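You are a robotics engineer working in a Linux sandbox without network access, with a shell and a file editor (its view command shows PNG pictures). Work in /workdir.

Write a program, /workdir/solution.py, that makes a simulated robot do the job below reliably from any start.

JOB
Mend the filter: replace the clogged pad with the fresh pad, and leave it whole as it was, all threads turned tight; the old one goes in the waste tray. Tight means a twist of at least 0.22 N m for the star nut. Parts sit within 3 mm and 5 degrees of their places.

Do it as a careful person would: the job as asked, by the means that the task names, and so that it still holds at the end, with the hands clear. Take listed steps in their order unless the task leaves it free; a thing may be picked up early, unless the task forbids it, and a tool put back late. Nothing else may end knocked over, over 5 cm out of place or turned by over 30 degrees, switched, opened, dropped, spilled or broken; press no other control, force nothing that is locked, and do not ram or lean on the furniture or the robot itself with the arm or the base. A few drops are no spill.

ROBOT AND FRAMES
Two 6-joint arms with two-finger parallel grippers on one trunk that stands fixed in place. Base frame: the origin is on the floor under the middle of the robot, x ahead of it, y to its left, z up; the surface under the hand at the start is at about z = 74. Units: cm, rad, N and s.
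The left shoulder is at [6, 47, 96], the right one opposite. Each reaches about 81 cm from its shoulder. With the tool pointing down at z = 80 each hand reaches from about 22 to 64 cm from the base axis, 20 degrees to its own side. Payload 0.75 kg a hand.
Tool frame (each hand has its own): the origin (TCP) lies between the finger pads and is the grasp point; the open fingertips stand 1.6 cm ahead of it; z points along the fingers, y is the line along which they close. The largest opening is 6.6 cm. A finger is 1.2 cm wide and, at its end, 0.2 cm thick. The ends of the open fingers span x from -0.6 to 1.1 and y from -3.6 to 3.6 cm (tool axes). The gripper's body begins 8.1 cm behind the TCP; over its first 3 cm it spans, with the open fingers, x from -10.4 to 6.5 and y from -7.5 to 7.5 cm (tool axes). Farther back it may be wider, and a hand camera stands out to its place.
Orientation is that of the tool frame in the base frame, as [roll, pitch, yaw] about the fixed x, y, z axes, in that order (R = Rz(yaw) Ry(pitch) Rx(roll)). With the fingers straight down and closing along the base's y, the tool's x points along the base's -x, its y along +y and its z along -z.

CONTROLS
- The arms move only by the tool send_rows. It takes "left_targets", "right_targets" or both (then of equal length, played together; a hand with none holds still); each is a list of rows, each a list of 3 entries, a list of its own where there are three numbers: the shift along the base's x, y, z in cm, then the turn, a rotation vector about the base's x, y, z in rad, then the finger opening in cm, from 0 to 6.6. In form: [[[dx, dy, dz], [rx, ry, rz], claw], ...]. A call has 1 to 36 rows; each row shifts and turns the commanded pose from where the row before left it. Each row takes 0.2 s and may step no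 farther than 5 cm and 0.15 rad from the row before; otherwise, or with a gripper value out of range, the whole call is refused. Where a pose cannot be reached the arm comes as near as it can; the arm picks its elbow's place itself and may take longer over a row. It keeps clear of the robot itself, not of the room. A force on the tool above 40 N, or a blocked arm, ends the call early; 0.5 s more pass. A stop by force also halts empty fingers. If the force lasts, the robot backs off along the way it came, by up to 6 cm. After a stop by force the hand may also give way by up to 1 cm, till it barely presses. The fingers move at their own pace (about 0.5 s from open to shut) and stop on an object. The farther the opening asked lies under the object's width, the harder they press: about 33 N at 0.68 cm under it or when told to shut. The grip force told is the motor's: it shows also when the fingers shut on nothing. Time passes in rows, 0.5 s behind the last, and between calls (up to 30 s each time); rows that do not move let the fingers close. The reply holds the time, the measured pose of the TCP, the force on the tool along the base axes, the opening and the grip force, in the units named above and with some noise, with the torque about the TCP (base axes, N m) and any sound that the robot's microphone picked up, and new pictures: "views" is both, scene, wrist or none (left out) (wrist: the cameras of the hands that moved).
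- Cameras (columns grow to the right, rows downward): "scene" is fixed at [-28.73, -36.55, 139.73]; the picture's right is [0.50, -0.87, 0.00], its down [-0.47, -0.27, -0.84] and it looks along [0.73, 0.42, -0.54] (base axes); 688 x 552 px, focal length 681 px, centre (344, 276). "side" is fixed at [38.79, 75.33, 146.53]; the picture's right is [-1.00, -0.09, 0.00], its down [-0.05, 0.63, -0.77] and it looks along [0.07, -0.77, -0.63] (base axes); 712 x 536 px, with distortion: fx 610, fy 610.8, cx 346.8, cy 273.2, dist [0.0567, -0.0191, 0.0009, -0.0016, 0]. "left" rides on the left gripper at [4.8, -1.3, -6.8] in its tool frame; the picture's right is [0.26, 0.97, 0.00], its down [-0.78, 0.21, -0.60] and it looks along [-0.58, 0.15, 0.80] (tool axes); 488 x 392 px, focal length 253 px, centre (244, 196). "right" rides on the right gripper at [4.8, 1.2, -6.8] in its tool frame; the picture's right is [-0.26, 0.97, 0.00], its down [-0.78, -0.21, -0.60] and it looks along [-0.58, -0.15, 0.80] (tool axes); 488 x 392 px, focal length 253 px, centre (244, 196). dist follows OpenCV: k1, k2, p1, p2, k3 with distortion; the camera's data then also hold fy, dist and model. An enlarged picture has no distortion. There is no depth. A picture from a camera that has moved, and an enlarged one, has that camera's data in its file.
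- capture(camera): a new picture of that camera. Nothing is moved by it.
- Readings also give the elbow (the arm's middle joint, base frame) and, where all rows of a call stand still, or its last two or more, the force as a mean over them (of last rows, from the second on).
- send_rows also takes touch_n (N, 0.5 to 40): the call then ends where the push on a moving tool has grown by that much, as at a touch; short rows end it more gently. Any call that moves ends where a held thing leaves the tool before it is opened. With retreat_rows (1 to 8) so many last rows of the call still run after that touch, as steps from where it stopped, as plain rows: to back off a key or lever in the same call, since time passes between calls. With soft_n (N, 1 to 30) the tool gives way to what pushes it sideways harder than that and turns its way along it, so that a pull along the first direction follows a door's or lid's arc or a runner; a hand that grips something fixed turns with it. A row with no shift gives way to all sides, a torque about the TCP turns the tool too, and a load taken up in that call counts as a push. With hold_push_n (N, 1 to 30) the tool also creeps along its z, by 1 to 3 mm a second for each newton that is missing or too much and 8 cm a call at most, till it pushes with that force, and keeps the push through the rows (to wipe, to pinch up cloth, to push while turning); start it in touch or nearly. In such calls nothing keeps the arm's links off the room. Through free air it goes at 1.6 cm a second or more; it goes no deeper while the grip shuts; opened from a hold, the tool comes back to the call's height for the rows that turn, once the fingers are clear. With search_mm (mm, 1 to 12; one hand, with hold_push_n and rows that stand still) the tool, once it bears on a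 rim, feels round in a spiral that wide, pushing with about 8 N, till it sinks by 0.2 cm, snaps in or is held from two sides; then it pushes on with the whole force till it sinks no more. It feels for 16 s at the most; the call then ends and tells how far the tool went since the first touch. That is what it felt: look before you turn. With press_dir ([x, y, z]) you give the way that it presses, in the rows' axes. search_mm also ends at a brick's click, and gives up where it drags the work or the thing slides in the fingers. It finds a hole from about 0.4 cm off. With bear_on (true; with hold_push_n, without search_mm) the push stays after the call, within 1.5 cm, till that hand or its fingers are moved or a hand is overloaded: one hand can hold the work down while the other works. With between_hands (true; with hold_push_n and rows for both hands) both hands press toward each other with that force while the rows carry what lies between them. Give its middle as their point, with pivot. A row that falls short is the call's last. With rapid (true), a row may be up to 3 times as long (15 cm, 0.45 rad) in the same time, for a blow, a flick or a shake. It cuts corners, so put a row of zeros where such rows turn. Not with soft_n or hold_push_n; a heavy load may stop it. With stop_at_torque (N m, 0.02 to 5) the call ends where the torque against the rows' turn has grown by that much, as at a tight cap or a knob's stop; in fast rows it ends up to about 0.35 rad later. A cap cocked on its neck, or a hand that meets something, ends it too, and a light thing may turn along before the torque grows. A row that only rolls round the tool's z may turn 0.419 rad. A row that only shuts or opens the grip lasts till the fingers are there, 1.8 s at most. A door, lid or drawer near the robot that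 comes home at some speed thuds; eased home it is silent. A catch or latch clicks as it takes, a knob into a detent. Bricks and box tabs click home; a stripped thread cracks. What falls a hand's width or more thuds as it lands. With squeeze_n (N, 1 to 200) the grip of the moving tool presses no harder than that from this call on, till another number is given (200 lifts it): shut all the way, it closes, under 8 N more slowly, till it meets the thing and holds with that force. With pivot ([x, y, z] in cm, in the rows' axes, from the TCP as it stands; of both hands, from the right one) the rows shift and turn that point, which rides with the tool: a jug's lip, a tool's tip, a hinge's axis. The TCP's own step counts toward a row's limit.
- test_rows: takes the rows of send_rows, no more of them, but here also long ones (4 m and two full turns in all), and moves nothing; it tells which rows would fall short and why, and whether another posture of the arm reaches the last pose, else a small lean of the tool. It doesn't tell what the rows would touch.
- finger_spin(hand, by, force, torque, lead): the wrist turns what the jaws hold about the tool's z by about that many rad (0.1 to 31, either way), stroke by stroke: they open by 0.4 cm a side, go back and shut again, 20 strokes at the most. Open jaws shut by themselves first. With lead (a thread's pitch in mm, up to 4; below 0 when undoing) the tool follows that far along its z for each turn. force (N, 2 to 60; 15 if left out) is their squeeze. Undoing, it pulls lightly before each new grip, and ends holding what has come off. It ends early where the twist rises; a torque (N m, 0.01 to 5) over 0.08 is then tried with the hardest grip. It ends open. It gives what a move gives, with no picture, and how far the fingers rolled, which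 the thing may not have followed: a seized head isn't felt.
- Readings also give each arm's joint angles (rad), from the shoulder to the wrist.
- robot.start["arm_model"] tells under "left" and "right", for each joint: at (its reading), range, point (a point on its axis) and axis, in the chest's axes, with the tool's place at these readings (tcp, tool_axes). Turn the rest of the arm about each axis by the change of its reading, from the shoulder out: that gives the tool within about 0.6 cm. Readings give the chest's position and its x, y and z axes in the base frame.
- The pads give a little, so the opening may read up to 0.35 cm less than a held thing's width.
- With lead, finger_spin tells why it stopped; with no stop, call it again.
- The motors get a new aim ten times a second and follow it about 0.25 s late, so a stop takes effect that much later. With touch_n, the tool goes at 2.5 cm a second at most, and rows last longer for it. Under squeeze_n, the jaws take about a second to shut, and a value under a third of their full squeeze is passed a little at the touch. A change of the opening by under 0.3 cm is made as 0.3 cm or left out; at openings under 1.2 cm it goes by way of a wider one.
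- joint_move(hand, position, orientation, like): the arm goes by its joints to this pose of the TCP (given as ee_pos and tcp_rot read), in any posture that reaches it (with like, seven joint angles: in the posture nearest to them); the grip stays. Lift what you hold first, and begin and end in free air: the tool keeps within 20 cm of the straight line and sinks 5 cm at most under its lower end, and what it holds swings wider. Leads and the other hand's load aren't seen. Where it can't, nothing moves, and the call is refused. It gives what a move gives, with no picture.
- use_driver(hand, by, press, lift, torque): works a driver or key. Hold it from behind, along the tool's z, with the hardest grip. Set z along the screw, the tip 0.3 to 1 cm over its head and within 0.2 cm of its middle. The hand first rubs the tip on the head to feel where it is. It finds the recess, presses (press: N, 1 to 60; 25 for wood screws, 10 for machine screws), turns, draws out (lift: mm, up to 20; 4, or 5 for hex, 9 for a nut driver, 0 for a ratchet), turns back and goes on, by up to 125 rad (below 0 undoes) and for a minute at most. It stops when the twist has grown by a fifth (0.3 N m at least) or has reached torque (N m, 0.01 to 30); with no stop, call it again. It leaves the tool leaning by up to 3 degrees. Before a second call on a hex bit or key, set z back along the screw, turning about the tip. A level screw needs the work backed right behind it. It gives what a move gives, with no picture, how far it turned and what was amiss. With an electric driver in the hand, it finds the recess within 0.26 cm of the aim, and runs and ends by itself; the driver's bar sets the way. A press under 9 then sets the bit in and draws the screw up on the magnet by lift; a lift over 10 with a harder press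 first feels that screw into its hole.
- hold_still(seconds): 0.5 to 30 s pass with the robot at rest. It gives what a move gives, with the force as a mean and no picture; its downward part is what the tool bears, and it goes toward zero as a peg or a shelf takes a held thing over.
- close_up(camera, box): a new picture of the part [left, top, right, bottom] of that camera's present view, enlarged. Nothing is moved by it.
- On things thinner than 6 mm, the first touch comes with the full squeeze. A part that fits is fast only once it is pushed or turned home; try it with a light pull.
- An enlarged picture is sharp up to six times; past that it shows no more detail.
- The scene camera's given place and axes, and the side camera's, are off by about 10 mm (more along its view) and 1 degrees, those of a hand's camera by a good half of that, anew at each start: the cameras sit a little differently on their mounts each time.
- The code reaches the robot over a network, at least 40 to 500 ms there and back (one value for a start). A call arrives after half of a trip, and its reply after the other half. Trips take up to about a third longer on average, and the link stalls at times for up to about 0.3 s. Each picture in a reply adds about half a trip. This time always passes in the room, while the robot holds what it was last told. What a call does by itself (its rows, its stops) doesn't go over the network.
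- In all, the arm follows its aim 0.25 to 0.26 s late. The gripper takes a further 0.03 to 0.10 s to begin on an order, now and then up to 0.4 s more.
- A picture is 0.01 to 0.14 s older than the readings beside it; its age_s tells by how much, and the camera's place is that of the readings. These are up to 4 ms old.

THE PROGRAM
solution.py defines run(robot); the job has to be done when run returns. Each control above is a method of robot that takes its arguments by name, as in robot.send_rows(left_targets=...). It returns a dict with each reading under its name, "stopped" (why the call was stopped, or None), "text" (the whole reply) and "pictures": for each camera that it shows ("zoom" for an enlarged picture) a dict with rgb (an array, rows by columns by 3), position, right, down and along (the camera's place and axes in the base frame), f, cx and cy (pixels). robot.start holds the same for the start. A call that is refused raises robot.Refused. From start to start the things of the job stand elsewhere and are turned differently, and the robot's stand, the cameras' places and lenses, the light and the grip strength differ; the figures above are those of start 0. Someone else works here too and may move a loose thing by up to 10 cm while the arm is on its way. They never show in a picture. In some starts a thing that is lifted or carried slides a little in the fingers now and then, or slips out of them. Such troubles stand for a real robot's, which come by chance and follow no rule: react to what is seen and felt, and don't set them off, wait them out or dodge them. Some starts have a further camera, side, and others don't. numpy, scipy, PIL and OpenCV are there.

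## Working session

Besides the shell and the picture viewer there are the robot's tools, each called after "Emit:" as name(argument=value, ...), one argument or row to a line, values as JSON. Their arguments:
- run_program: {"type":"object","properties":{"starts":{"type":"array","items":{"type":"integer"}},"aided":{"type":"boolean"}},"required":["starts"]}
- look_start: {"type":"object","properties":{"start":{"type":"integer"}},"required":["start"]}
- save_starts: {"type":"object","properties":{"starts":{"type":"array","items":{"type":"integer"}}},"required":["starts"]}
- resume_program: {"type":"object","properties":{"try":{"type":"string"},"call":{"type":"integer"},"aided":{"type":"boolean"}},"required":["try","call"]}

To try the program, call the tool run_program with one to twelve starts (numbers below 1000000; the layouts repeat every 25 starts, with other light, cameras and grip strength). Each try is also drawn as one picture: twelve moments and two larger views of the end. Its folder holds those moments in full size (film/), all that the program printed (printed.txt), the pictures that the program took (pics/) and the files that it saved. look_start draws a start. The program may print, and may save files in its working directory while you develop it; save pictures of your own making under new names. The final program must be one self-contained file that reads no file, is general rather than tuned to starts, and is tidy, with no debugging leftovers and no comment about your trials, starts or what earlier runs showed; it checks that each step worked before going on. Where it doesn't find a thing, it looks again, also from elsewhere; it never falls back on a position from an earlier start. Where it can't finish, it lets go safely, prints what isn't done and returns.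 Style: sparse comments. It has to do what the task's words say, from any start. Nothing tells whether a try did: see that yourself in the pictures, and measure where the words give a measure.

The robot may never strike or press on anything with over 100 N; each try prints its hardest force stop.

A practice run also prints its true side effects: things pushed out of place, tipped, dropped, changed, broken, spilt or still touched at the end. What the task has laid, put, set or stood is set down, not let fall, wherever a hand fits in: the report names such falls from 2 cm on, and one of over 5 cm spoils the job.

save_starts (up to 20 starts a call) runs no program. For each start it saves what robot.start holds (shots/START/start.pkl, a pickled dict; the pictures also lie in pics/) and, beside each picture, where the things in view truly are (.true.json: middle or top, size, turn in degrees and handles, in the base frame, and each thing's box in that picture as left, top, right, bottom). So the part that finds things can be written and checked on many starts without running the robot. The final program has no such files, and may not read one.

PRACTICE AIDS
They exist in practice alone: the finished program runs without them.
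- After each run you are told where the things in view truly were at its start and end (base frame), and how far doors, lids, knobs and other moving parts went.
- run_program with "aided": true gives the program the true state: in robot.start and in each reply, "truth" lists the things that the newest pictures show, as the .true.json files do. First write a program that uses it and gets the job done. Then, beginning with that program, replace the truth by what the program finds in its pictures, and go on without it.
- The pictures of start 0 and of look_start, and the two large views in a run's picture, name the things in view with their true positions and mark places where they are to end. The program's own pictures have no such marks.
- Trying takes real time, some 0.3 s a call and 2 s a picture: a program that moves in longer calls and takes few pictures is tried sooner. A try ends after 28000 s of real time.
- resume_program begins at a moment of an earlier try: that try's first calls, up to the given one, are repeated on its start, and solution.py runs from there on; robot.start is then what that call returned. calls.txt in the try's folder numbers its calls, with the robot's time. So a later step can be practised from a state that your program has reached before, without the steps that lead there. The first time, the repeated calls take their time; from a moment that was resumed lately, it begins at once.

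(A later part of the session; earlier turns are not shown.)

```bash
cd /workdir && cat solution.py | sed -n 1,420p
```

```text
"""Replace the clogged pad of a plate filter.

The hand cameras find every part by fitting its edges; each arm calibrates itself on what it sees.
Lengths are in cm, poses are 4x4 matrices, and a part's origin is the middle of its underside.
"""
from collections import Counter
from contextlib import suppress
from dataclasses import dataclass, field, replace
from functools import cached_property
from itertools import combinations

import cv2
import numpy as np
from scipy.optimize import least_squares
from scipy.spatial.transform import Rotation

TABLE = 74.0
OPEN = 6.6
TIP = 1.6
UP = np.array([0.0, 0.0, 1.0])
DEG = np.pi / 180


class Mishap(Exception):
    """A move that went wrong and can be tried again."""


class Trouble(Exception):
    """A step that could not be done."""


# ---------------------------------------------------------------- geometry

def turn(v):
    return cv2.Rodrigues(np.array(v, float))[0]


def turn_vector(R):
    return Rotation.from_matrix(R).as_rotvec()


def pose(R=np.eye(3), p=(0, 0, 0)):
    T = np.eye(4)
    T[:3, :3], T[:3, 3] = R, p
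    return T


def shift(x=0.0, y=0.0, z=0.0):
    return pose(p=(x, y, z))


def spin(x=0.0, y=0.0, z=0.0):
    return pose(turn((x, y, z)))


def upright(x, y, yaw, z=TABLE):
    return shift(x, y, z) @ spin(z=yaw)


def inv(T):
    return pose(T[:3, :3].T, -T[:3, :3].T @ T[:3, 3])


def apply(T, points):
    return np.asarray(points, float) @ T[:3, :3].T + T[:3, 3]


def nudge(T, step):
    """T turned by step[:3] and shifted by step[3:], in its own axes."""
    return T @ pose(turn(step[:3]), step[3:])


def step_between(A, B):
    D = inv(A) @ B
    return np.r_[turn_vector(D[:3, :3]), D[:3, 3]]


def yaw_of(T):
    return np.arctan2(T[1, 0], T[0, 0])


def tilt_of(T):
    return np.arccos(np.clip(T[2, 2], -1, 1))


def levelled(T, height=0.0):
    """T set upright about the point at this height on its axis."""
    x, y, z = apply(T, (0, 0, height))
    return upright(x, y, yaw_of(T), z - height)


def wrap(angle, period=2 * np.pi):
    return (angle + period / 2) % period - period / 2


def heading(yaw):
    return np.array([np.cos(yaw), np.sin(yaw)])


def norm(v):
    return np.linalg.norm(v, axis=-1)


def apart(A, B):
    return norm(A[:2, 3] - B[:2, 3])


DOWN = spin(x=np.pi)


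# ---------------------------------------------------------------- shapes

def box(length, width, low, high, x=0.0, y=0.0):
    return np.array([[x - length / 2, y - width / 2, low], [x + length / 2, y + width / 2, high]])


def corners(b):
    return np.array([[x, y, z] for x in b[:, 0] for y in b[:, 1] for z in b[:, 2]])


def line(a, b, step=0.5):
    a, b = np.array(a, float), np.array(b, float)
    n = max(int(norm(b - a) / step), 1)
    return np.c_[a + np.outer((np.arange(n) + 0.5) / n, b - a), np.tile((b - a) / norm(b - a), (n, 1))]


def loop(points, step=0.5):
    return np.vstack([line(a, b, step) for a, b in zip(points, np.roll(points, -1, 0))])


def rectangle(length, width, z):
    return loop(np.array([[1, 1, 1], [-1, 1, 1], [-1, -1, 1], [1, -1, 1]]) * [length / 2, width / 2, z])


def box_edges(b):
    c = corners(b)
    return np.vstack([line(c[i], c[i + k]) for k in (1, 2, 4) for i in range(8) if not i & k])


def ring(x, z, radius, n=16):
    c, s = heading(np.arange(n) * 2 * np.pi / n)
    return np.c_[x + radius * c, radius * s, z + 0 * c, -s, c, 0 * c]


def lathe(profile, x=0.0, n=24):
    """Points on an upright body of (height, radius, depth of six lobes) rings."""
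    angles = np.arange(n) * 2 * np.pi / n
    return np.vstack([np.c_[(heading(angles) * (radius + lobes * np.cos(6 * angles))).T + (x, 0), [z] * n]
                      for z, radius, lobes in profile])


def silhouette(points, eye):
    rays = points - eye
    along, *across = np.linalg.svd(rays.mean(0)[None])[2]
    flat = rays @ np.transpose(across) / (rays @ along)[:, None]
    return loop(points[cv2.convexHull(flat.astype(np.float32) * 1000, returnPoints=False)[:, 0]], 0.3)


@dataclass
class Shape:
    """Edge points with their directions, boxes that hide them, and convex bodies that show as outlines."""
    edges: list
    solids: list = field(default_factory=list)
    bodies: list = field(default_factory=list)

    def seen_from(self, eye):
        edges = self.edges + [silhouette(body, eye) for body in self.bodies]
        edges = np.vstack(edges)
        points = edges[:, :3]
        rays = eye - points + 1e-9
        free = np.ones(len(points), bool)
        for b in self.solids:
            t0, t1 = (b[0] + 0.02 - points) / rays, (b[1] - 0.02 - points) / rays
            enter, leave = np.minimum(t0, t1).max(1), np.maximum(t0, t1).min(1)
            free &= ~((enter < leave) & (leave > 0) & (enter < 1))
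        return points[free], edges[free, 3:]


# ---------------------------------------------------------------- pictures

class View:
    """A picture, the pose of its camera and a mask of the pixels that show the room."""

    def __init__(self, picture, camera=None):
        self.rgb = picture['rgb']
        self.f, self.centre = picture['f'], np.array([picture['cx'], picture['cy']]) - 0.5
        axes = np.array([picture['right'], picture['down'], picture['along']]).T
        self.camera = pose(Rotation.from_matrix(axes).as_matrix(), picture['position']) if camera is None else camera
        self.log = cv2.GaussianBlur(np.log(self.rgb.astype(np.float32) + 20), (0, 0), 0.7)
        self.clear = np.zeros(self.rgb.shape[:2], np.uint8)
        self.clear[2:-2, 2:-2] = 1

    def pixels(self, points):
        p = apply(inv(self.camera), points)
        return self.f * p[..., :2] / np.maximum(p[..., 2:], 0.3) + self.centre

    def on_plane(self, pixel, z):
        ray = self.camera[:3, :3] @ np.r_[(pixel - self.centre) / self.f, 1]
        return self.camera[:3, 3] + ray * (z - self.camera[2, 3]) / min(ray[2], -1e-3)

    def cover(self, points, margin=3):
        hull = cv2.convexHull(np.clip(self.pixels(points), -2e4, 2e4).astype(np.int32))
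        cv2.fillConvexPoly(self.clear, hull, 0)
        cv2.polylines(self.clear, [hull], True, 0, 2 * margin)

    def sample(self, image, pixels):
        flat = pixels.astype(np.float32).reshape(len(pixels), -1, 2)
        return cv2.remap(image, flat, None, cv2.INTER_LINEAR).reshape(*pixels.shape[:-1], -1)

    def shows(self, pixels):
        return self.sample(self.clear, pixels)[..., 0] > 0

    @cached_property
    def tint(self):
        """Each pixel's brightness, red over green and blue over green, all against the table's."""
        greys = self.log[::4, ::4].reshape(-1, 3)
        greys = greys[np.ptp(greys, axis=1) < max(0.28, np.percentile(np.ptp(greys, axis=1), 40))]
        greys = greys[np.argsort(greys.sum(1))]
        r, g, b = cv2.split(self.log - np.median(greys[len(greys) * 11 // 20:len(greys) * 9 // 10], 0))
        return cv2.merge([(r + g + b) / 3, r - g, b - g])

    def tints(self, points):
        pixels = self.pixels(points)
        return self.sample(self.tint, pixels)[self.shows(pixels)]


@dataclass
class Fit:
    """Of the edges, a share lies in view; quality is how well those match, support grows with their length."""
    pose: np.ndarray = None
    share: float = 0.0
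    quality: float = 0.0
    support: float = 0.0
    information: np.ndarray = None


def edge_peaks(view, shape, T, spread):
    """Edges in the picture across each visible model edge, and how a step of T moves the model edge."""
    points, along = shape.seen_from(apply(inv(T), view.camera[:3, 3]))
    pixels = view.pixels(apply(T, points))
    keep = view.shows(pixels)
    if keep.sum() < 12:
        return None
    points, along, pixels = points[keep], along[keep], pixels[keep]
    tangent = view.pixels(apply(T, points + 0.01 * along)) - pixels
    tangent /= norm(tangent)[:, None] + 1e-12
    normal = tangent[:, ::-1] * (1, -1)
    J = np.stack([((view.pixels(apply(nudge(T, s), points)) - pixels) * normal).sum(1) / 1e-4
                  for s in np.eye(6) * 1e-4], 1)
    reach = int(np.clip(3 * norm(J * spread).max(), 4, 70))
    offsets = np.arange(-reach - 0.5, reach + 0.6, 0.5)
    across = pixels[:, None] + offsets[None, :, None] * normal[:, None]
    profile = np.mean([view.sample(view.log, across + k * tangent[:, None]) for k in (-2, 0, 2)], 0)
    slope = norm(profile[:, 2:] - profile[:, :-2]) * view.shows(across[:, 1:-1])
    before, here, after = slope[:, :-2], slope[:, 1:-1], slope[:, 2:]
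    strength = (here > before) * (here >= after) * (before * after > 0) * here ** 2 / (here ** 2 + 0.04 ** 2)
    place = offsets[2:-2] + 0.25 * (before - after) / np.minimum(before - 2 * here + after, -1e-6)
    best = np.argsort(-strength, 1)[:, :8]
    weight = 1 / np.exp(-(norm(pixels[:, None] - pixels) / 4) ** 2).sum(1)
    return J, np.take_along_axis(place, best, 1), np.take_along_axis(strength, best, 1), weight, [keep.mean()]


def settle_edges(peaks, steps, widths, home, spread):
    """Pulls each trial step onto the nearest edges; returns the best, its quality and its information."""
    J, place, strength, weight, _ = peaks
    prior = np.diag(1 / spread ** 2)
    for width in widths:
        miss = place[None] - (steps @ J.T)[..., None]
        pull = strength / (1 + (miss / width) ** 2) ** 2
        nearest = pull.argmax(2)[..., None]
        miss, pull = (np.take_along_axis(a, nearest, 2)[..., 0] for a in (miss, pull))
        weighted = J.T * (pull * weight)[:, None] * (0.8 / width ** 2)
        information = weighted @ J
        gradient = weighted @ miss[..., None] + ((home - steps) @ prior)[..., None]
        steps = steps + np.linalg.solve(information + prior, gradient)[..., 0]
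    best = np.argmax(0.4 * pull @ weight - 0.5 * (((steps - home) / spread) ** 2).sum(1))
    return steps[best], pull[best] @ weight / weight.sum(), information[best]


def fit(views, shape, guess, spread, trials=120):
    """The pose near guess whose edges match the pictures; spread is (degrees x3, cm x3) in the part's axes."""
    spread = np.array(spread, float) * [DEG, DEG, DEG, 1, 1, 1]
    rng = np.random.default_rng(0)
    T = guess
    for scale, count, widths in ((1, trials, (8, 6, 4, 3, 2, 2, 1.5)), (0.3, trials // 3, (3, 2, 2, 1.5, 1.5)),
                                 (0, 1, (1.5, 1.2, 1.2, 1.2))):
        peaks = filter(None, (edge_peaks(view, shape, T, spread * scale) for view in views))
        peaks = [np.concatenate(column) for column in zip(*peaks)]
        if not peaks:
            return Fit(guess)
        steps = rng.normal(size=(count, 6)) * spread * scale
        steps[0] = 0
        step, quality, information = settle_edges(peaks, steps, widths, step_between(T, guess), spread)
        T = nudge(T, step)
    weight, shares = peaks[3:]
    return Fit(T, shares.max(), quality, weight.sum() * (quality - 0.3), information)


def rectangles(view, length, width, centre, span, tilt=np.eye(4)):
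    """(score, pose) of the rectangles of this size and tilt that the picture's edges suggest round a point."""
    cell = max(0.25, span / 300)
    n, along, across = int(span / cell), round(length / cell / 2), round(width / cell / 2)
    lens = np.array([[view.f, 0, view.centre[0]], [0, view.f, view.centre[1]], [0, 0, 1]])
    peaks = []
    for yaw in np.arange(0, 180, 4) * DEG:
        origin = shift(*centre) @ spin(z=yaw) @ tilt @ shift(-span / 2, -span / 2)
        H = lens @ (inv(view.camera) @ origin)[:3, [0, 1, 3]] * [cell, cell, 1]
        flat, clear = (cv2.warpPerspective(image, H, (n, n), flags=cv2.WARP_INVERSE_MAP | cv2.INTER_LINEAR)
                       for image in (view.log, view.clear))
        clear = cv2.erode(clear, np.ones((3, 3)))
        gx, gy = (cv2.transform(cv2.Sobel(flat, -1, k, 1 - k) ** 2, np.ones((1, 3))) for k in (1, 0))
        lean = (gy - gx) / (gx + gy + 0.05) * clear
        long, short = (cv2.dilate(cv2.blur(sign * lean + np.float32(0.25) * (clear == 0), size), np.ones((2, 2)))
                       for sign, size in ((1, (2 * along - 1, 1)), (-1, (1, 2 * across - 1))))
        sides = np.array([np.roll(long, k * across, 0) for k in (-1, 1)]
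                         + [np.roll(short, k * along, 1) for k in (-1, 1)])
        score = (sides[:2].mean(0) + sides.mean(0) + sides.min(0)) / 3
        for row, column in np.argwhere((score == cv2.dilate(score, np.ones((9, 9)))) & (score > 0.3)):
            if along < min(row, column) and max(row, column) < n - along:
                peaks.append((score[row, column], origin @ shift((column - 0.5) * cell, (row - 0.5) * cell)))
    return peaks


def distinct(peaks, count):
    """The best poses among these (score, pose) pairs, without near repeats."""
    kept = []
    for _, T in sorted(peaks, key=lambda peak: -peak[0])[:3000]:
        if all(norm(T[:3, 3] - K[:3, 3]) > 1.2 or np.abs(np.diag(T[:3, :3].T @ K[:3, :3])).min() < 0.97 for K in kept):
            kept.append(T)
            if len(kept) == count:
                break
    return kept


def red_spots(view, z, width):
    """Middles, at height z, of the red patches that are about this wide there."""
    r, g, b = cv2.split(cv2.GaussianBlur(view.rgb.astype(np.float32), (0, 0), 0.8) + 2)
    red = (r > 1.7 * g) & (r > 1.7 * b) & (r > 45) & (g < 1.5 * b + 8) & (b < 1.3 * g + 6)
    spots = []
    for outline in cv2.findContours(red.astype(np.uint8), cv2.RETR_EXTERNAL, cv2.CHAIN_APPROX_NONE)[0]:
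        middle, radius = cv2.minEnclosingCircle(outline)
        point = view.on_plane(np.array(middle), z)
        if 0.55 < 2 * radius * apply(inv(view.camera), point)[2] / view.f / width < 1.7:
            spots.append(point)
    return spots


def red_bodies(views, width):
    """Points in space where the red patches of two pictures agree."""
    rays = [(view.camera[:3, 3], spot) for view in views for spot in red_spots(view, TABLE + 5, width)]
    found = []
    for (eye, spot), (other_eye, other_spot) in combinations(rays, 2):
        if norm(eye - other_eye) > 3:
            (s, t), *_ = np.linalg.lstsq(np.c_[spot - eye, other_eye - other_spot], other_eye - eye, rcond=None)
            a, b = eye + s * (spot - eye), other_eye + t * (other_spot - other_eye)
            if norm(a - b) < 0.7 and TABLE < a[2] < TABLE + 15:
                found.append((-norm(a - b), shift(*(a + b) / 2)))
    return distinct(found, 5)


# ---------------------------------------------------------------- arms

JOINTS = [0, 1, 3, 4, 5, 6]
FRICTION = np.array([4.5, 12.0, 8.0, 2.5, 2.0, 5.0]) / 1000
SAG = np.array([0.0, -17.0, -12.0, 0.0, 2.0, 0.0]) / 1000
REACH = 60.2
CRUISE = TABLE + 16.0
FINGER_X = 0.3
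FINGER = ((0.5, 1.65, 0.0, 0.25), (1.9, -3.0, 0.15, 2.4), (2.3, -4.5, 0.2, 3.0), (2.3, -6.0, 0.2, 3.0))
FINGER_CORNER = (0.8, 0.0, 1.5)
STAND = box(30, 200, 0, TABLE + 9.6, x=3.5)
OVERHANG = np.array([(x, y, TABLE + z) for x in (-10, 17.3) for y in range(-70, 71, 2) for z in (1.5, 9.5)])


class Arm:
    """One arm. Poses are true ones: the joint readings corrected by the calibrated offsets."""

    def __init__(self, robot, hand):
        self.robot, self.hand = robot, hand
        model, chest = robot.start['arm_model'][hand], np.array(robot.start['chest position'])
        self.home = np.array(model['at'])[JOINTS]
        self.points = np.array(model['point'])[JOINTS] + chest
        self.axes = np.array(model['axis'])[JOINTS]
        self.axes /= norm(self.axes)[:, None]
        self.rest = pose(Rotation.from_matrix(np.array(model['tool_axes']).T).as_matrix(), model['tcp'] + chest)
        self.shoulder = self.points[1]
        self.wrist = apply(inv(self.rest), self.points[4])
        self.offsets, self.mount_error = np.zeros(6), np.zeros(6)
        self.sightings, self.finger_marks, self.calibrated = [], [], False
        self.claw, self.load, self.held, self.held_gap = OPEN, None, None, None
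        self.take(robot.start)
        self.mount = inv(self.read) @ View(robot.start['pictures'][hand]).camera
        self.command, self.goal, self.slack, self.bias = self.read, None, np.zeros(6), SAG
        self.reset_command()

    def forward(self, q, jacobian=False):
        T, axes, points = np.eye(4), [], []
        for axis, point, angle in zip(self.axes, self.points, q - self.home):
            axes.append(T[:3, :3] @ axis)
            points.append(apply(T, point))
            R = turn(axis * angle)
            T = T @ pose(R, point - R @ point)
        T = T @ self.rest
        if not jacobian:
            return T
        return T, np.hstack([np.cross(axes, T[:3, 3] - points), axes]).T

    def inverse(self, goal, q):
        for _ in range(60):
            T, J = self.forward(q, True)
            miss = np.r_[goal[:3, 3] - T[:3, 3], turn_vector(goal[:3, :3] @ T[:3, :3].T)]
            if np.abs(miss).max() < 1e-4:
                break
            dq = np.linalg.solve(J.T @ J + 1e-4 * np.eye(6), J.T @ miss)
            q = q + dq * min(1, 0.3 / np.abs(dq).max())
            q[2] = max(q[2], 0.24)
        return q

    def take(self, reply):
        self.reply = reply
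```

```bash
cd /workdir && cat solution.py | sed -n 420,860p
```

```text
        self.reply = reply
        self.read = pose(Rotation.from_euler('xyz', reply[self.hand + '_tcp_rot']).as_matrix(),
                         reply[self.hand + '_ee_pos'])
        self.q = self.inverse(self.read, np.array(reply[self.hand + '_joint angles'])[JOINTS])
        self.gap = reply[self.hand + '_finger_gap']

    @property
    def tool(self):
        return self.forward(self.q + self.offsets)

    def stretch(self, T):
        """From shoulder to wrist; a low wrist counts for more, as the shoulder nears its end stop."""
        way = apply(T, self.wrist) - self.shoulder
        return max(norm(way), norm(way) / np.cos(max(10 * DEG - np.arcsin(way[2] / norm(way)), 0)) - 0.4)

    def bend(self, T):
        """About the wrist's downward bend at T; near zero the forearm swings round."""
        way = apply(T, self.wrist) - self.shoulder
        forearm = np.arcsin(way[2] / norm(way)) - np.arccos(min(norm(way) / REACH, 1))
        return forearm - np.arctan2(T[2, 2], T[:2, 2] @ way[:2] / norm(way[:2]))

    def leaned(self, T, reach=REACH, pivot=None):
        """T leaned about its TCP, or a pivot, by as little as brings it within reach."""
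        axis = np.cross(T[:3, 3] - self.shoulder, UP)
        about = pose(p=T[:3, 3] if pivot is None else pivot)
        for angle in np.arange(0, 45, 0.5) * DEG:
            leaning = about @ spin(*axis / norm(axis) * angle) @ inv(about) @ T
            if self.stretch(leaning) <= reach:
                break
        return leaning

    def bearing(self, T):
        """The direction from T back to the shoulder."""
        x, y = self.shoulder[:2] - T[:2, 3]
        return np.arctan2(y, x)

    def twist(self, T):
        """About the wrist's angle at T, clockwise from above."""
        return wrap(self.bearing(T) - yaw_of(T))

    def over(self, point, twist=0.0):
        T = pose(p=point)
        return T @ spin(z=self.bearing(T) - twist) @ DOWN

    # -- motion

    def reset_command(self):
        """Gives the arm a known command, as rows are relative and a stop changes it. For free air only."""
        command = self.forward(self.q + SAG)
        angles = Rotation.from_matrix(command[:3, :3]).as_euler('xyz')
        try:
            self.take(self.robot.joint_move(hand=self.hand, position=command[:3, 3].tolist(),
                                            orientation=angles.tolist(), like=self.reply[self.hand + '_joint angles']))
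        except self.robot.Refused:
            return
        self.command, self.goal, self.slack, self.bias = command, None, np.zeros(6), SAG

    def targets(self, rows):
        befores = [self.command] + [T for T, _ in rows]
        return {self.hand + '_targets': [[(T[:3, 3] - before[:3, 3]).tolist(),
                                          turn_vector(T[:3, :3] @ before[:3, :3].T).tolist(), float(claw)]
                                         for before, (T, claw) in zip(befores, rows)]}

    def send(self, rows, **options):
        """Plays (command pose, claw) rows; returns whether they all ran."""
        self.goal = None
        for first in range(0, len(rows), 36):
            batch = rows[first:first + 36]
            self.take(self.robot.send_rows(**self.targets(batch), **options))
            self.command, self.claw = batch[-1]
            halted = self.reply['stopped'] or 'out of reach' in self.reply['text']
            if halted:
                self.command, self.slack = self.read, np.zeros(6)
            if self.load and not self.holds():
                raise Mishap(f'the {self.load.name} slipped out of the fingers')
            if halted:
                return False
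        return True

    def rows_to(self, goals, speed, claw):
        """Rows along straight lines through goals, with each joint's friction added in its direction of travel."""
        rows, q, T, last = [], self.q + self.offsets, self.tool, self.command
        for goal in goals:
            change = goal[:3, 3] - T[:3, 3]
            tilt = np.cross(T[:3, 2], goal[:3, 2])
            tilt *= np.arcsin(min(norm(tilt), 1)) / max(norm(tilt), 1e-9)
            roll = turn_vector((turn(tilt) @ T[:3, :3]).T @ goal[:3, :3])[2]
            wanted = self.twist(goal) - self.twist(T) + wrap(self.bearing(T) - self.bearing(goal))
            roll = wanted + wrap(roll - wanted)
            n = int(max(norm(change) / speed, (abs(roll) + norm(tilt)) / 0.12)) + 1
            for t in np.arange(1, n + 1) / n:
                between = pose(turn(tilt * t) @ T[:3, :3] @ turn(UP * roll * t), T[:3, 3] + change * t)
                before, q = q, self.inverse(self.leaned(between, REACH + 0.25), q)
                self.slack = np.clip(self.slack + (q - before) / 0.001, -1, 1)
                aim = self.forward(q - self.offsets + self.bias + FRICTION * self.slack)
                jump = step_between(last, aim)
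                parts = int(max(norm(jump[:3]) / 0.145, norm(jump[3:]) / 4.8)) + 1
                rows += [(nudge(last, jump * k / parts), claw) for k in range(1, parts + 1)]
                last = aim
            rows += rows[-1:] * 2
            T = goal
        return rows

    def move(self, *goals, speed=3.0, claw=None):
        if not self.send(self.rows_to(goals, speed, self.claw if claw is None else claw)):
            raise Mishap(f'the {self.hand} arm was stopped')
        self.goal = goals[-1]

    def route(self, goal):
        """The way to goal over everything on the table."""
        return [shift(z=CRUISE - T[2, 3]) @ T for T in (self.tool, goal) if T[2, 3] < CRUISE] + [goal]

    def travel(self, goal, claw=None):
        self.move(*self.route(goal), claw=claw)

    def reaches(self, goal):
        """Asks the robot whether it can go to goal, once the other arm is out of the way."""
        slack = self.slack
        rows = self.rows_to(self.route(goal), 4.5, OPEN)
        self.slack = slack
        answer = self.robot.test_rows(**self.targets(rows[::-4][::-1]))['text']
        return 'short' not in answer or 'other arm' in answer

    def rise(self, height, speed=2.0):
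        self.move(shift(z=height) @ self.tool, speed=speed)

    def retreat(self, height):
        """Goes up to this height, nearer to the shoulder where straight up is out of reach."""
        for back in (0, 2, 4):
            goal = shift(*back * heading(self.bearing(self.tool)), max(height - self.tool[2, 3], 0.5)) @ self.tool
            if self.send(self.rows_to([goal], 2.0, self.claw)):
                break
        self.reset_command()

    def miss(self, goal):
        return goal[:3, 3] - self.tool[:3, 3], norm(step_between(self.tool, goal)[:3])

    def settle(self, goal, sideways, below, above, tries):
        """Corrects a pose in free air until the readings agree with it; its height may be off by below or above."""
        for _ in range(tries):
            error, angle = self.miss(goal)
            height_ok = -above < error[2] < below
            if norm(error[:2]) < sideways and height_ok and angle < 8 * DEG * sideways:
                break
            if self.goal is not None:
                lag = self.inverse(self.goal, self.q + self.offsets) - self.q - self.offsets
                self.bias = np.clip(self.bias + 0.6 * np.clip(lag, -0.02, 0.02), SAG - 0.04, SAG + 0.04)
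            self.move(shift(z=-np.clip(error[2] + 0.04, -above / 2, below)) @ goal if height_ok else goal)

    def holds(self):
        return self.claw == 0 and self.gap > self.held_gap - 0.6

    def fingers(self, claw):
        self.send([(self.command, claw)] * 2)

    def relax(self):
        """Takes the strain off a hand that something holds in place."""
        self.slack = np.zeros(6)
        self.send([(self.forward(self.q + self.bias), self.claw)])

    def roll(self, angle, rise=0.0, step=0.4, **options):
        n = int(abs(angle) / step) + 1
        return self.send([(shift(z=rise * k / n) @ self.command @ spin(z=angle * k / n), self.claw)
                          for k in range(1, n + 1)], **options)

    # -- camera

    def camera_at(self, q, offsets, mount_error):
        return self.forward(q + offsets) @ nudge(self.mount, mount_error)

    def look(self):
        view = View(self.robot.capture(camera=self.hand)['pictures'][self.hand])
        view.q = self.inverse(view.camera @ inv(self.mount), self.q)
        view.camera = self.camera_at(view.q, self.offsets, self.mount_error)
        view.tool = self.forward(view.q + self.offsets)
        for side in (-1, 1):
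            for pair in zip(FINGER, FINGER[1:]):
                view.cover(apply(view.tool, [(FINGER_X + k * half, side * (self.gap / 2 + y), z)
                                             for half, z, *ys in pair for y in ys for k in (-1, 1)]))
        ahead = apply(inv(view.camera), OVERHANG)[:, 2] > 2
        if ahead.any() and not self.load:
            view.cover(OVERHANG[ahead])
        return view

    def mark_fingers(self, views):
        """Notes where the open fingertips' corners appear: the fingers alone are dark in all the pictures."""
        view, grey = views[0], np.max([view.log.max(2) for view in views], 0)
        for side in (-1, 1):
            corner = np.array(FINGER_CORNER) + (0, side * self.gap / 2, 0)
            expected = view.pixels(apply(view.tool, corner))
            low = np.maximum(expected - 52, 0).astype(int)
            patch = grey[low[1]:low[1] + 104, low[0]:low[0] + 104]
            dark, bright = np.percentile(patch, (1, 70))
            count, labels, stats, _ = cv2.connectedComponentsWithStats(np.uint8(patch < 0.3 * dark + 0.7 * bright))
            if bright - dark < 0.6 or count < 2:
                continue
            pixels = np.argwhere(labels == 1 + stats[1:, 4].argmax())[:, ::-1] + low
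            outward = view.pixels(apply(view.tool, corner + (0.6, -side * 0.3, 0.6))) - expected
            found = pixels[np.argsort(pixels @ outward)[-2:]].mean(0)
            if norm(found - expected) < 48:
                self.finger_marks.append((corner, (found - view.centre) / view.f))

    def calibrate(self, landmark):
        """Solves joint offsets, camera mount and the pose of the upright landmark from its sightings."""
        x = np.r_[self.offsets, self.mount_error, 0.0, landmark[:2, 3], yaw_of(landmark)]
        spread = np.r_[np.array([1, 1, 1.2, 2, 1.5, 5, 0.5, 0.5, 0.5]) * DEG, 0.4, 0.4, 0.4, 0.15]

        def residuals(x):
            out = [x[:13] / spread / 2]
            for q, seen, root in self.sightings:
                there = self.camera_at(q, x[:6], x[6:12]) @ seen
                out.append(root @ step_between(there, upright(*x[13:], TABLE + x[12])) / 2)
            for corner, ray in self.finger_marks:
                p = apply(inv(nudge(self.mount, x[6:12])), corner)
                out.append((p[:2] / p[2] - ray) / 0.006)
            return np.concatenate(out)

        for loss in ('soft_l1', 'cauchy'):
            x = least_squares(residuals, x, loss=loss, x_scale='jac', max_nfev=12).x
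        self.offsets, self.mount_error = x[:6], x[6:12]
        misfits = norm(residuals(x)[13:13 + 6 * len(self.sightings)].reshape(-1, 6))
        return upright(*x[13:], TABLE + x[12]), misfits

    def note(self, view, found):
        floor = np.diag(np.array([0.15 * DEG] * 3 + [0.04] * 3) ** 2)
        covariance = np.linalg.inv(found.information + np.eye(6) * 1e-2) + floor
        root = np.linalg.cholesky(np.linalg.inv(covariance)).T
        self.sightings.append((view.q, inv(view.camera) @ found.pose, root))


# ---------------------------------------------------------------- parts

LENGTH = 12.4
STUDS, STUD_TOP = (-4.8, 4.8), 11.5
NUT_SEAT, THREAD, PITCH = 9.5, 0.8, 0.125
PEDESTAL = box(LENGTH, 5.0, 1.0, 3.5)
KNOB = ((0.8, 1.58, 0), (0.97, 1.72, 0.07), (2.02, 1.72, 0.07), (2.2, 1.58, 0))
HUB = ((0, 0.9, 0), (0.8, 0.9, 0))
KNOB_MIDDLE = 1.5
BARB = ((2.0, 0.42, 0), (3.45, 0.42, 0), (3.6, 0.35, 0))
STEEL, GREY, BLACK = (-1.1, 1.0, 0, 0), (-1.0, -0.05, -0.03, 0.03), (-2.0, -0.5, -0.02, 0.02)
RED, GREEN, BLUE = (-1.9, 0.8, 0.7, -0.03), (-1.5, 0.5, -0.55, -0.37), (-1.5, 0.5, -0.35, 0.5)
YELLOW, PURPLE = (-1.2, 0.5, 0.15, -0.9), (-1.6, 0.2, 0.35, 0.22)


@dataclass(eq=False)
class Part:
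    """Its tint is the least and most brightness, red over green and blue over green.

    Its grips are (awkwardness, tool pose in the part's frame) pairs.
    """
    name: str
    size: tuple
    tint: tuple
    shape: Shape
    seat: np.ndarray = None
    grips: list = None
    pose: np.ndarray = None

    @property
    def solid(self):
        return box(*self.size[:2], 0, self.size[2])

    @property
    def round(self):
        return self.size[0] == self.size[1]

    @property
    def hull(self):
        return np.vstack(self.shape.bodies) if self.round else corners(self.solid)

    def lowest(self, T):
        return apply(T, self.hull)[:, 2].min()

    def allows(self, tints, slack=0.12):
        low, high, *colour = self.tint
        return ((low < tints[..., 0]) & (tints[..., 0] < high)
                & (norm(tints[..., 1:] - colour) < slack + 0.5 * norm(colour)))

    def patches(self, view):
        """Places on the table where a picture has the part's colour, if that is a strong one."""
        if self.tint is None or self.round:
            return []
        mask = cv2.morphologyEx(view.clear * self.allows(view.tint, -0.03), cv2.MORPH_OPEN, np.ones((2, 2)))
        found = []
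        for outline in cv2.findContours(mask, cv2.RETR_EXTERNAL, cv2.CHAIN_APPROX_SIMPLE)[0]:
            points = np.float32([view.on_plane(pixel, TABLE + self.size[2])[:2] for pixel in outline[:, 0]])
            middle, sides, angle = cv2.minAreaRect(points)
            if 3 < cv2.contourArea(points) < 120:
                found.append((np.prod(sides), upright(*middle, (angle + 90 * np.argmax(sides)) * DEG)))
        return distinct(found, 5)

    def matches(self, view, T, if_hidden=True):
        """Whether the picture has the part's colour at T, all over or where there is no glare."""
        if self.round:
            points = ring(0, KNOB_MIDDLE, 1.1)[:, :3]
        else:
            points = np.array([(x, y, 1) for x in (-0.46, -0.34, 0.34, 0.46) for y in (-0.3, -0.17, 0.17, 0.3)])
            points *= self.size
        tints = view.tints(apply(T, points))
        if self.tint is None or len(tints) < 3:
            return self.tint is None or if_hidden
        darker = tints[tints[:, 0] <= np.median(tints[:, 0])]
        return any(self.allows(np.median(samples, 0)) for samples in (tints, darker))

    def fit(self, views, guess, spread, trials=120, sure=1.0):
        """The best fit near guess; it has no quality if the colour is wrong, unless its edges make it sure."""
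        if self.round:
            spread = (spread[0], spread[0], 7, spread[3], spread[3], spread[5])
        found = max((fit(views, self.shape, guess @ spin(z=phase * DEG), spread, trials)
                     for phase in ((0, 20, -20) if self.round else (0,))), key=lambda f: f.quality)
        if found.quality > sure or np.mean([self.matches(view, found.pose) for view in views]) > 0.5:
            return found
        return Fit(guess, found.share)

    def turns(self):
        """The turns that leave it looking the same."""
        count = 6 if self.round else 2
        return [spin(z=2 * np.pi * k / count) for k in range(count)]

    def turned_like(self, T, model):
        return min((T @ R for R in self.turns()), key=lambda P: abs(wrap(yaw_of(P) - yaw_of(model))))


class Tray(Part):
    def matches(self, view, T, if_hidden=True):
        """Unlike print on paper, the tray has nothing in it that is as bright as the table."""
        inside = np.vstack([rectangle(*self.size)[:, :3] * (k, k - 0.08, 1) for k in (0.88, 0.7, 0.4)])
        bright = view.tints(apply(T, inside))[:, 0] > self.tint[1]
        return bright.sum() <= 0.05 * len(bright) and super().matches(view, T, if_hidden)


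def fingertips(x, z, lean=0.0):
    """The tool's pose with the fingertips at this point."""
    return shift(x, 0, z) @ spin(y=lean) @ DOWN @ shift(-FINGER_X, 0, -TIP)


def plate(name, width, thickness, height, tint, window=False, barb=False):
    solid = box(LENGTH, width, 0, thickness)
    shape = Shape([box_edges(solid)] + [ring(x, thickness, 0.53, 12) for x in STUDS], [solid])
    if window:
        shape.edges.append(rectangle(7.4, 4.0, thickness))
    if barb:
        shape.bodies.append(lathe(BARB, n=12))
    holds = [(x, lean) for x in (1.8, 3.6) for lean in (0, 0.15, 0.3, 0.45, -0.15)] + [(-3.6, -0.15), (-3.6, -0.4)]
    tips = 0.2 * thickness + 0.12 * (width < 5.5)  # a narrow plate lies on a wider one
    grips = [(0.15 * abs(x) + abs(lean) + (x < 0), fingertips(x, tips + 0.5 * abs(lean), lean)) for x, lean in holds]
    return Part(name, (LENGTH, width, thickness), tint, shape, shift(z=height), grips)


def star_nut(x):
    solids = [box(*size, 0.8, 2.2) for size in ((3.1, 1.4), (2.4, 2.4), (1.4, 3.1))] + [box(1.25, 1.25, 0, 0.9)]
    shape = Shape([ring(0, z, 0.44, 20) for z in (0, 2.2)] + [ring(0, 0, 0.9)], solids, [lathe(KNOB, n=36), lathe(HUB)])
    grips = [(0, fingertips(0, 0.9)), (1, spin(z=30 * DEG) @ fingertips(0, 0.9)), (4, fingertips(0, 1.0, -0.5))]
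    return Part('star nut', (3.6, 3.6, 2.2), RED, shape, shift(x, 0, NUT_SEAT), grips)


def waste_tray():
    rims = [line(np.multiply(a, (side, side, 1)), np.multiply(b, (side, side, 1)))
            for side in (-1, 1) for wall in (0, 0.3)
            for a, b in (((-8, 5.5 - wall, 2.8), (8, 5.5 - wall, 2.8)), ((9 - wall, -4.5, 2.8), (9 - wall, 4.5, 2.8)))]
    return Tray('waste tray', (18, 11, 2.8), GREY, Shape(rims))


def stud_shape(low, solids, studs=STUDS):
    return Shape([ring(x, STUD_TOP, 0.32, 16) for x in studs], solids,
                 [lathe(((low, 0.4, 0), (STUD_TOP - 0.08, 0.4, 0)), x, 16) for x in studs])


def filter_shape(stack):
    """The foot with these parts on it."""
    solids = [box(20, 12, 0, 1.0), PEDESTAL] + [apply(part.seat, part.solid) for part in stack if not part.round]
    shape = stud_shape(solids[-1][1, 2], solids)
    shape.edges += [box_edges(solid) for solid in solids]
    for nut in (part for part in stack if part.round):
        shape.edges.append(ring(nut.seat[0, 3], NUT_SEAT + 2.2, 0.44))
        solids.append(apply(nut.seat, box(3.2, 3.2, 0.5, 2.19)))
    return shape


def distance_to(points, T, solid):
    local = apply(inv(T), points)
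    return norm(local - np.clip(local, *solid)).min()


# ---------------------------------------------------------------- seeing

GOOD_FIT, FAIR_FIT = 0.63, 0.45
EASY_REACH = 58.5
TILTS = ([spin(x=angle * DEG) for angle in (-30, -15, 15, 30)]
         + [spin(y=angle * DEG) for angle in (-40, -24, -12, 12, 24, 40)])
SLIDES = [spin(y=angle * DEG) @ shift(x, 0, z) for angle in (-25, 0, 25) for x in (-2.5, 0, 2.5) for z in (0, 1)]
NUT_RESTS = [spin(), spin(y=np.pi)] + [spin(z=yaw * DEG) @ spin(y=tilt * DEG)
                                       for tilt in (47, 90) for yaw in range(0, 360, 30)]


class Bench:
    """What is known of the things on the table, and the looking that keeps it true."""

    def __init__(self, robot):
        self.robot = robot
        self.arms = [Arm(robot, 'left'), Arm(robot, 'right')]
        self.clogged = plate('clogged pad', 5.8, 0.9, 3.5, PURPLE)
        self.fresh = plate('fresh pad', 5.8, 0.9, 3.5, GREEN, window=True)
        self.plates = [plate('collector plate', 5.0, 1.4, 4.4, BLACK),
                       plate('feed plate', 5.8, 1.4, 5.8, BLUE),
                       plate('coarse pad', 5.0, 0.9, 7.2, YELLOW, window=True),
                       plate('head plate', 5.8, 1.4, 8.1, STEEL, barb=True)]
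        self.nuts = [star_nut(x) for x in STUDS]
        self.wanted = [self.fresh, *self.plates, *self.nuts]
        self.foot, self.tray = Part('filter', (20, 12, 1.0), None, None), waste_tray()
        self.things = [self.foot, self.tray, self.clogged, *self.wanted]
        self.lost, self.tight, self.main = [self.foot, self.fresh, self.tray], [], None
        self.restack([self.clogged, *self.plates, *self.nuts])

    def restack(self, stack):
        self.stack = sorted(stack, key=lambda part: (part.seat[2, 3], part.seat[0, 3]))
        self.tight = [nut for nut in self.tight if nut in stack]
        self.foot.shape = filter_shape(self.stack)

    def unstack(self, part):
        self.restack([other for other in self.stack if other is not part])

    def lose(self, part):
        """Marks a part as to be looked for, and returns the mishap to raise."""
        self.lost = [part] + [other for other in self.lost if other is not part]
        return Mishap(f'the {part.name} is not where it should be')

    def lying(self):
        """The things at known places, without those on the studs."""
        return [thing for thing in self.things if thing not in self.stack + self.lost + [arm.load for arm in self.arms]]

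    def off_seat(self, part):
        return (inv(self.foot.pose @ part.seat) @ part.pose)[:3, 3]

    def nearest(self, T):
        return min(self.arms, key=lambda arm: norm(arm.shoulder - T[:3, 3]) - 4 * (arm is self.main))

    def nut_stretch(self, arm, foot):
        return max(arm.stretch(foot @ nut.seat @ shift(z=4.5) @ DOWN) for nut in self.nuts)
```

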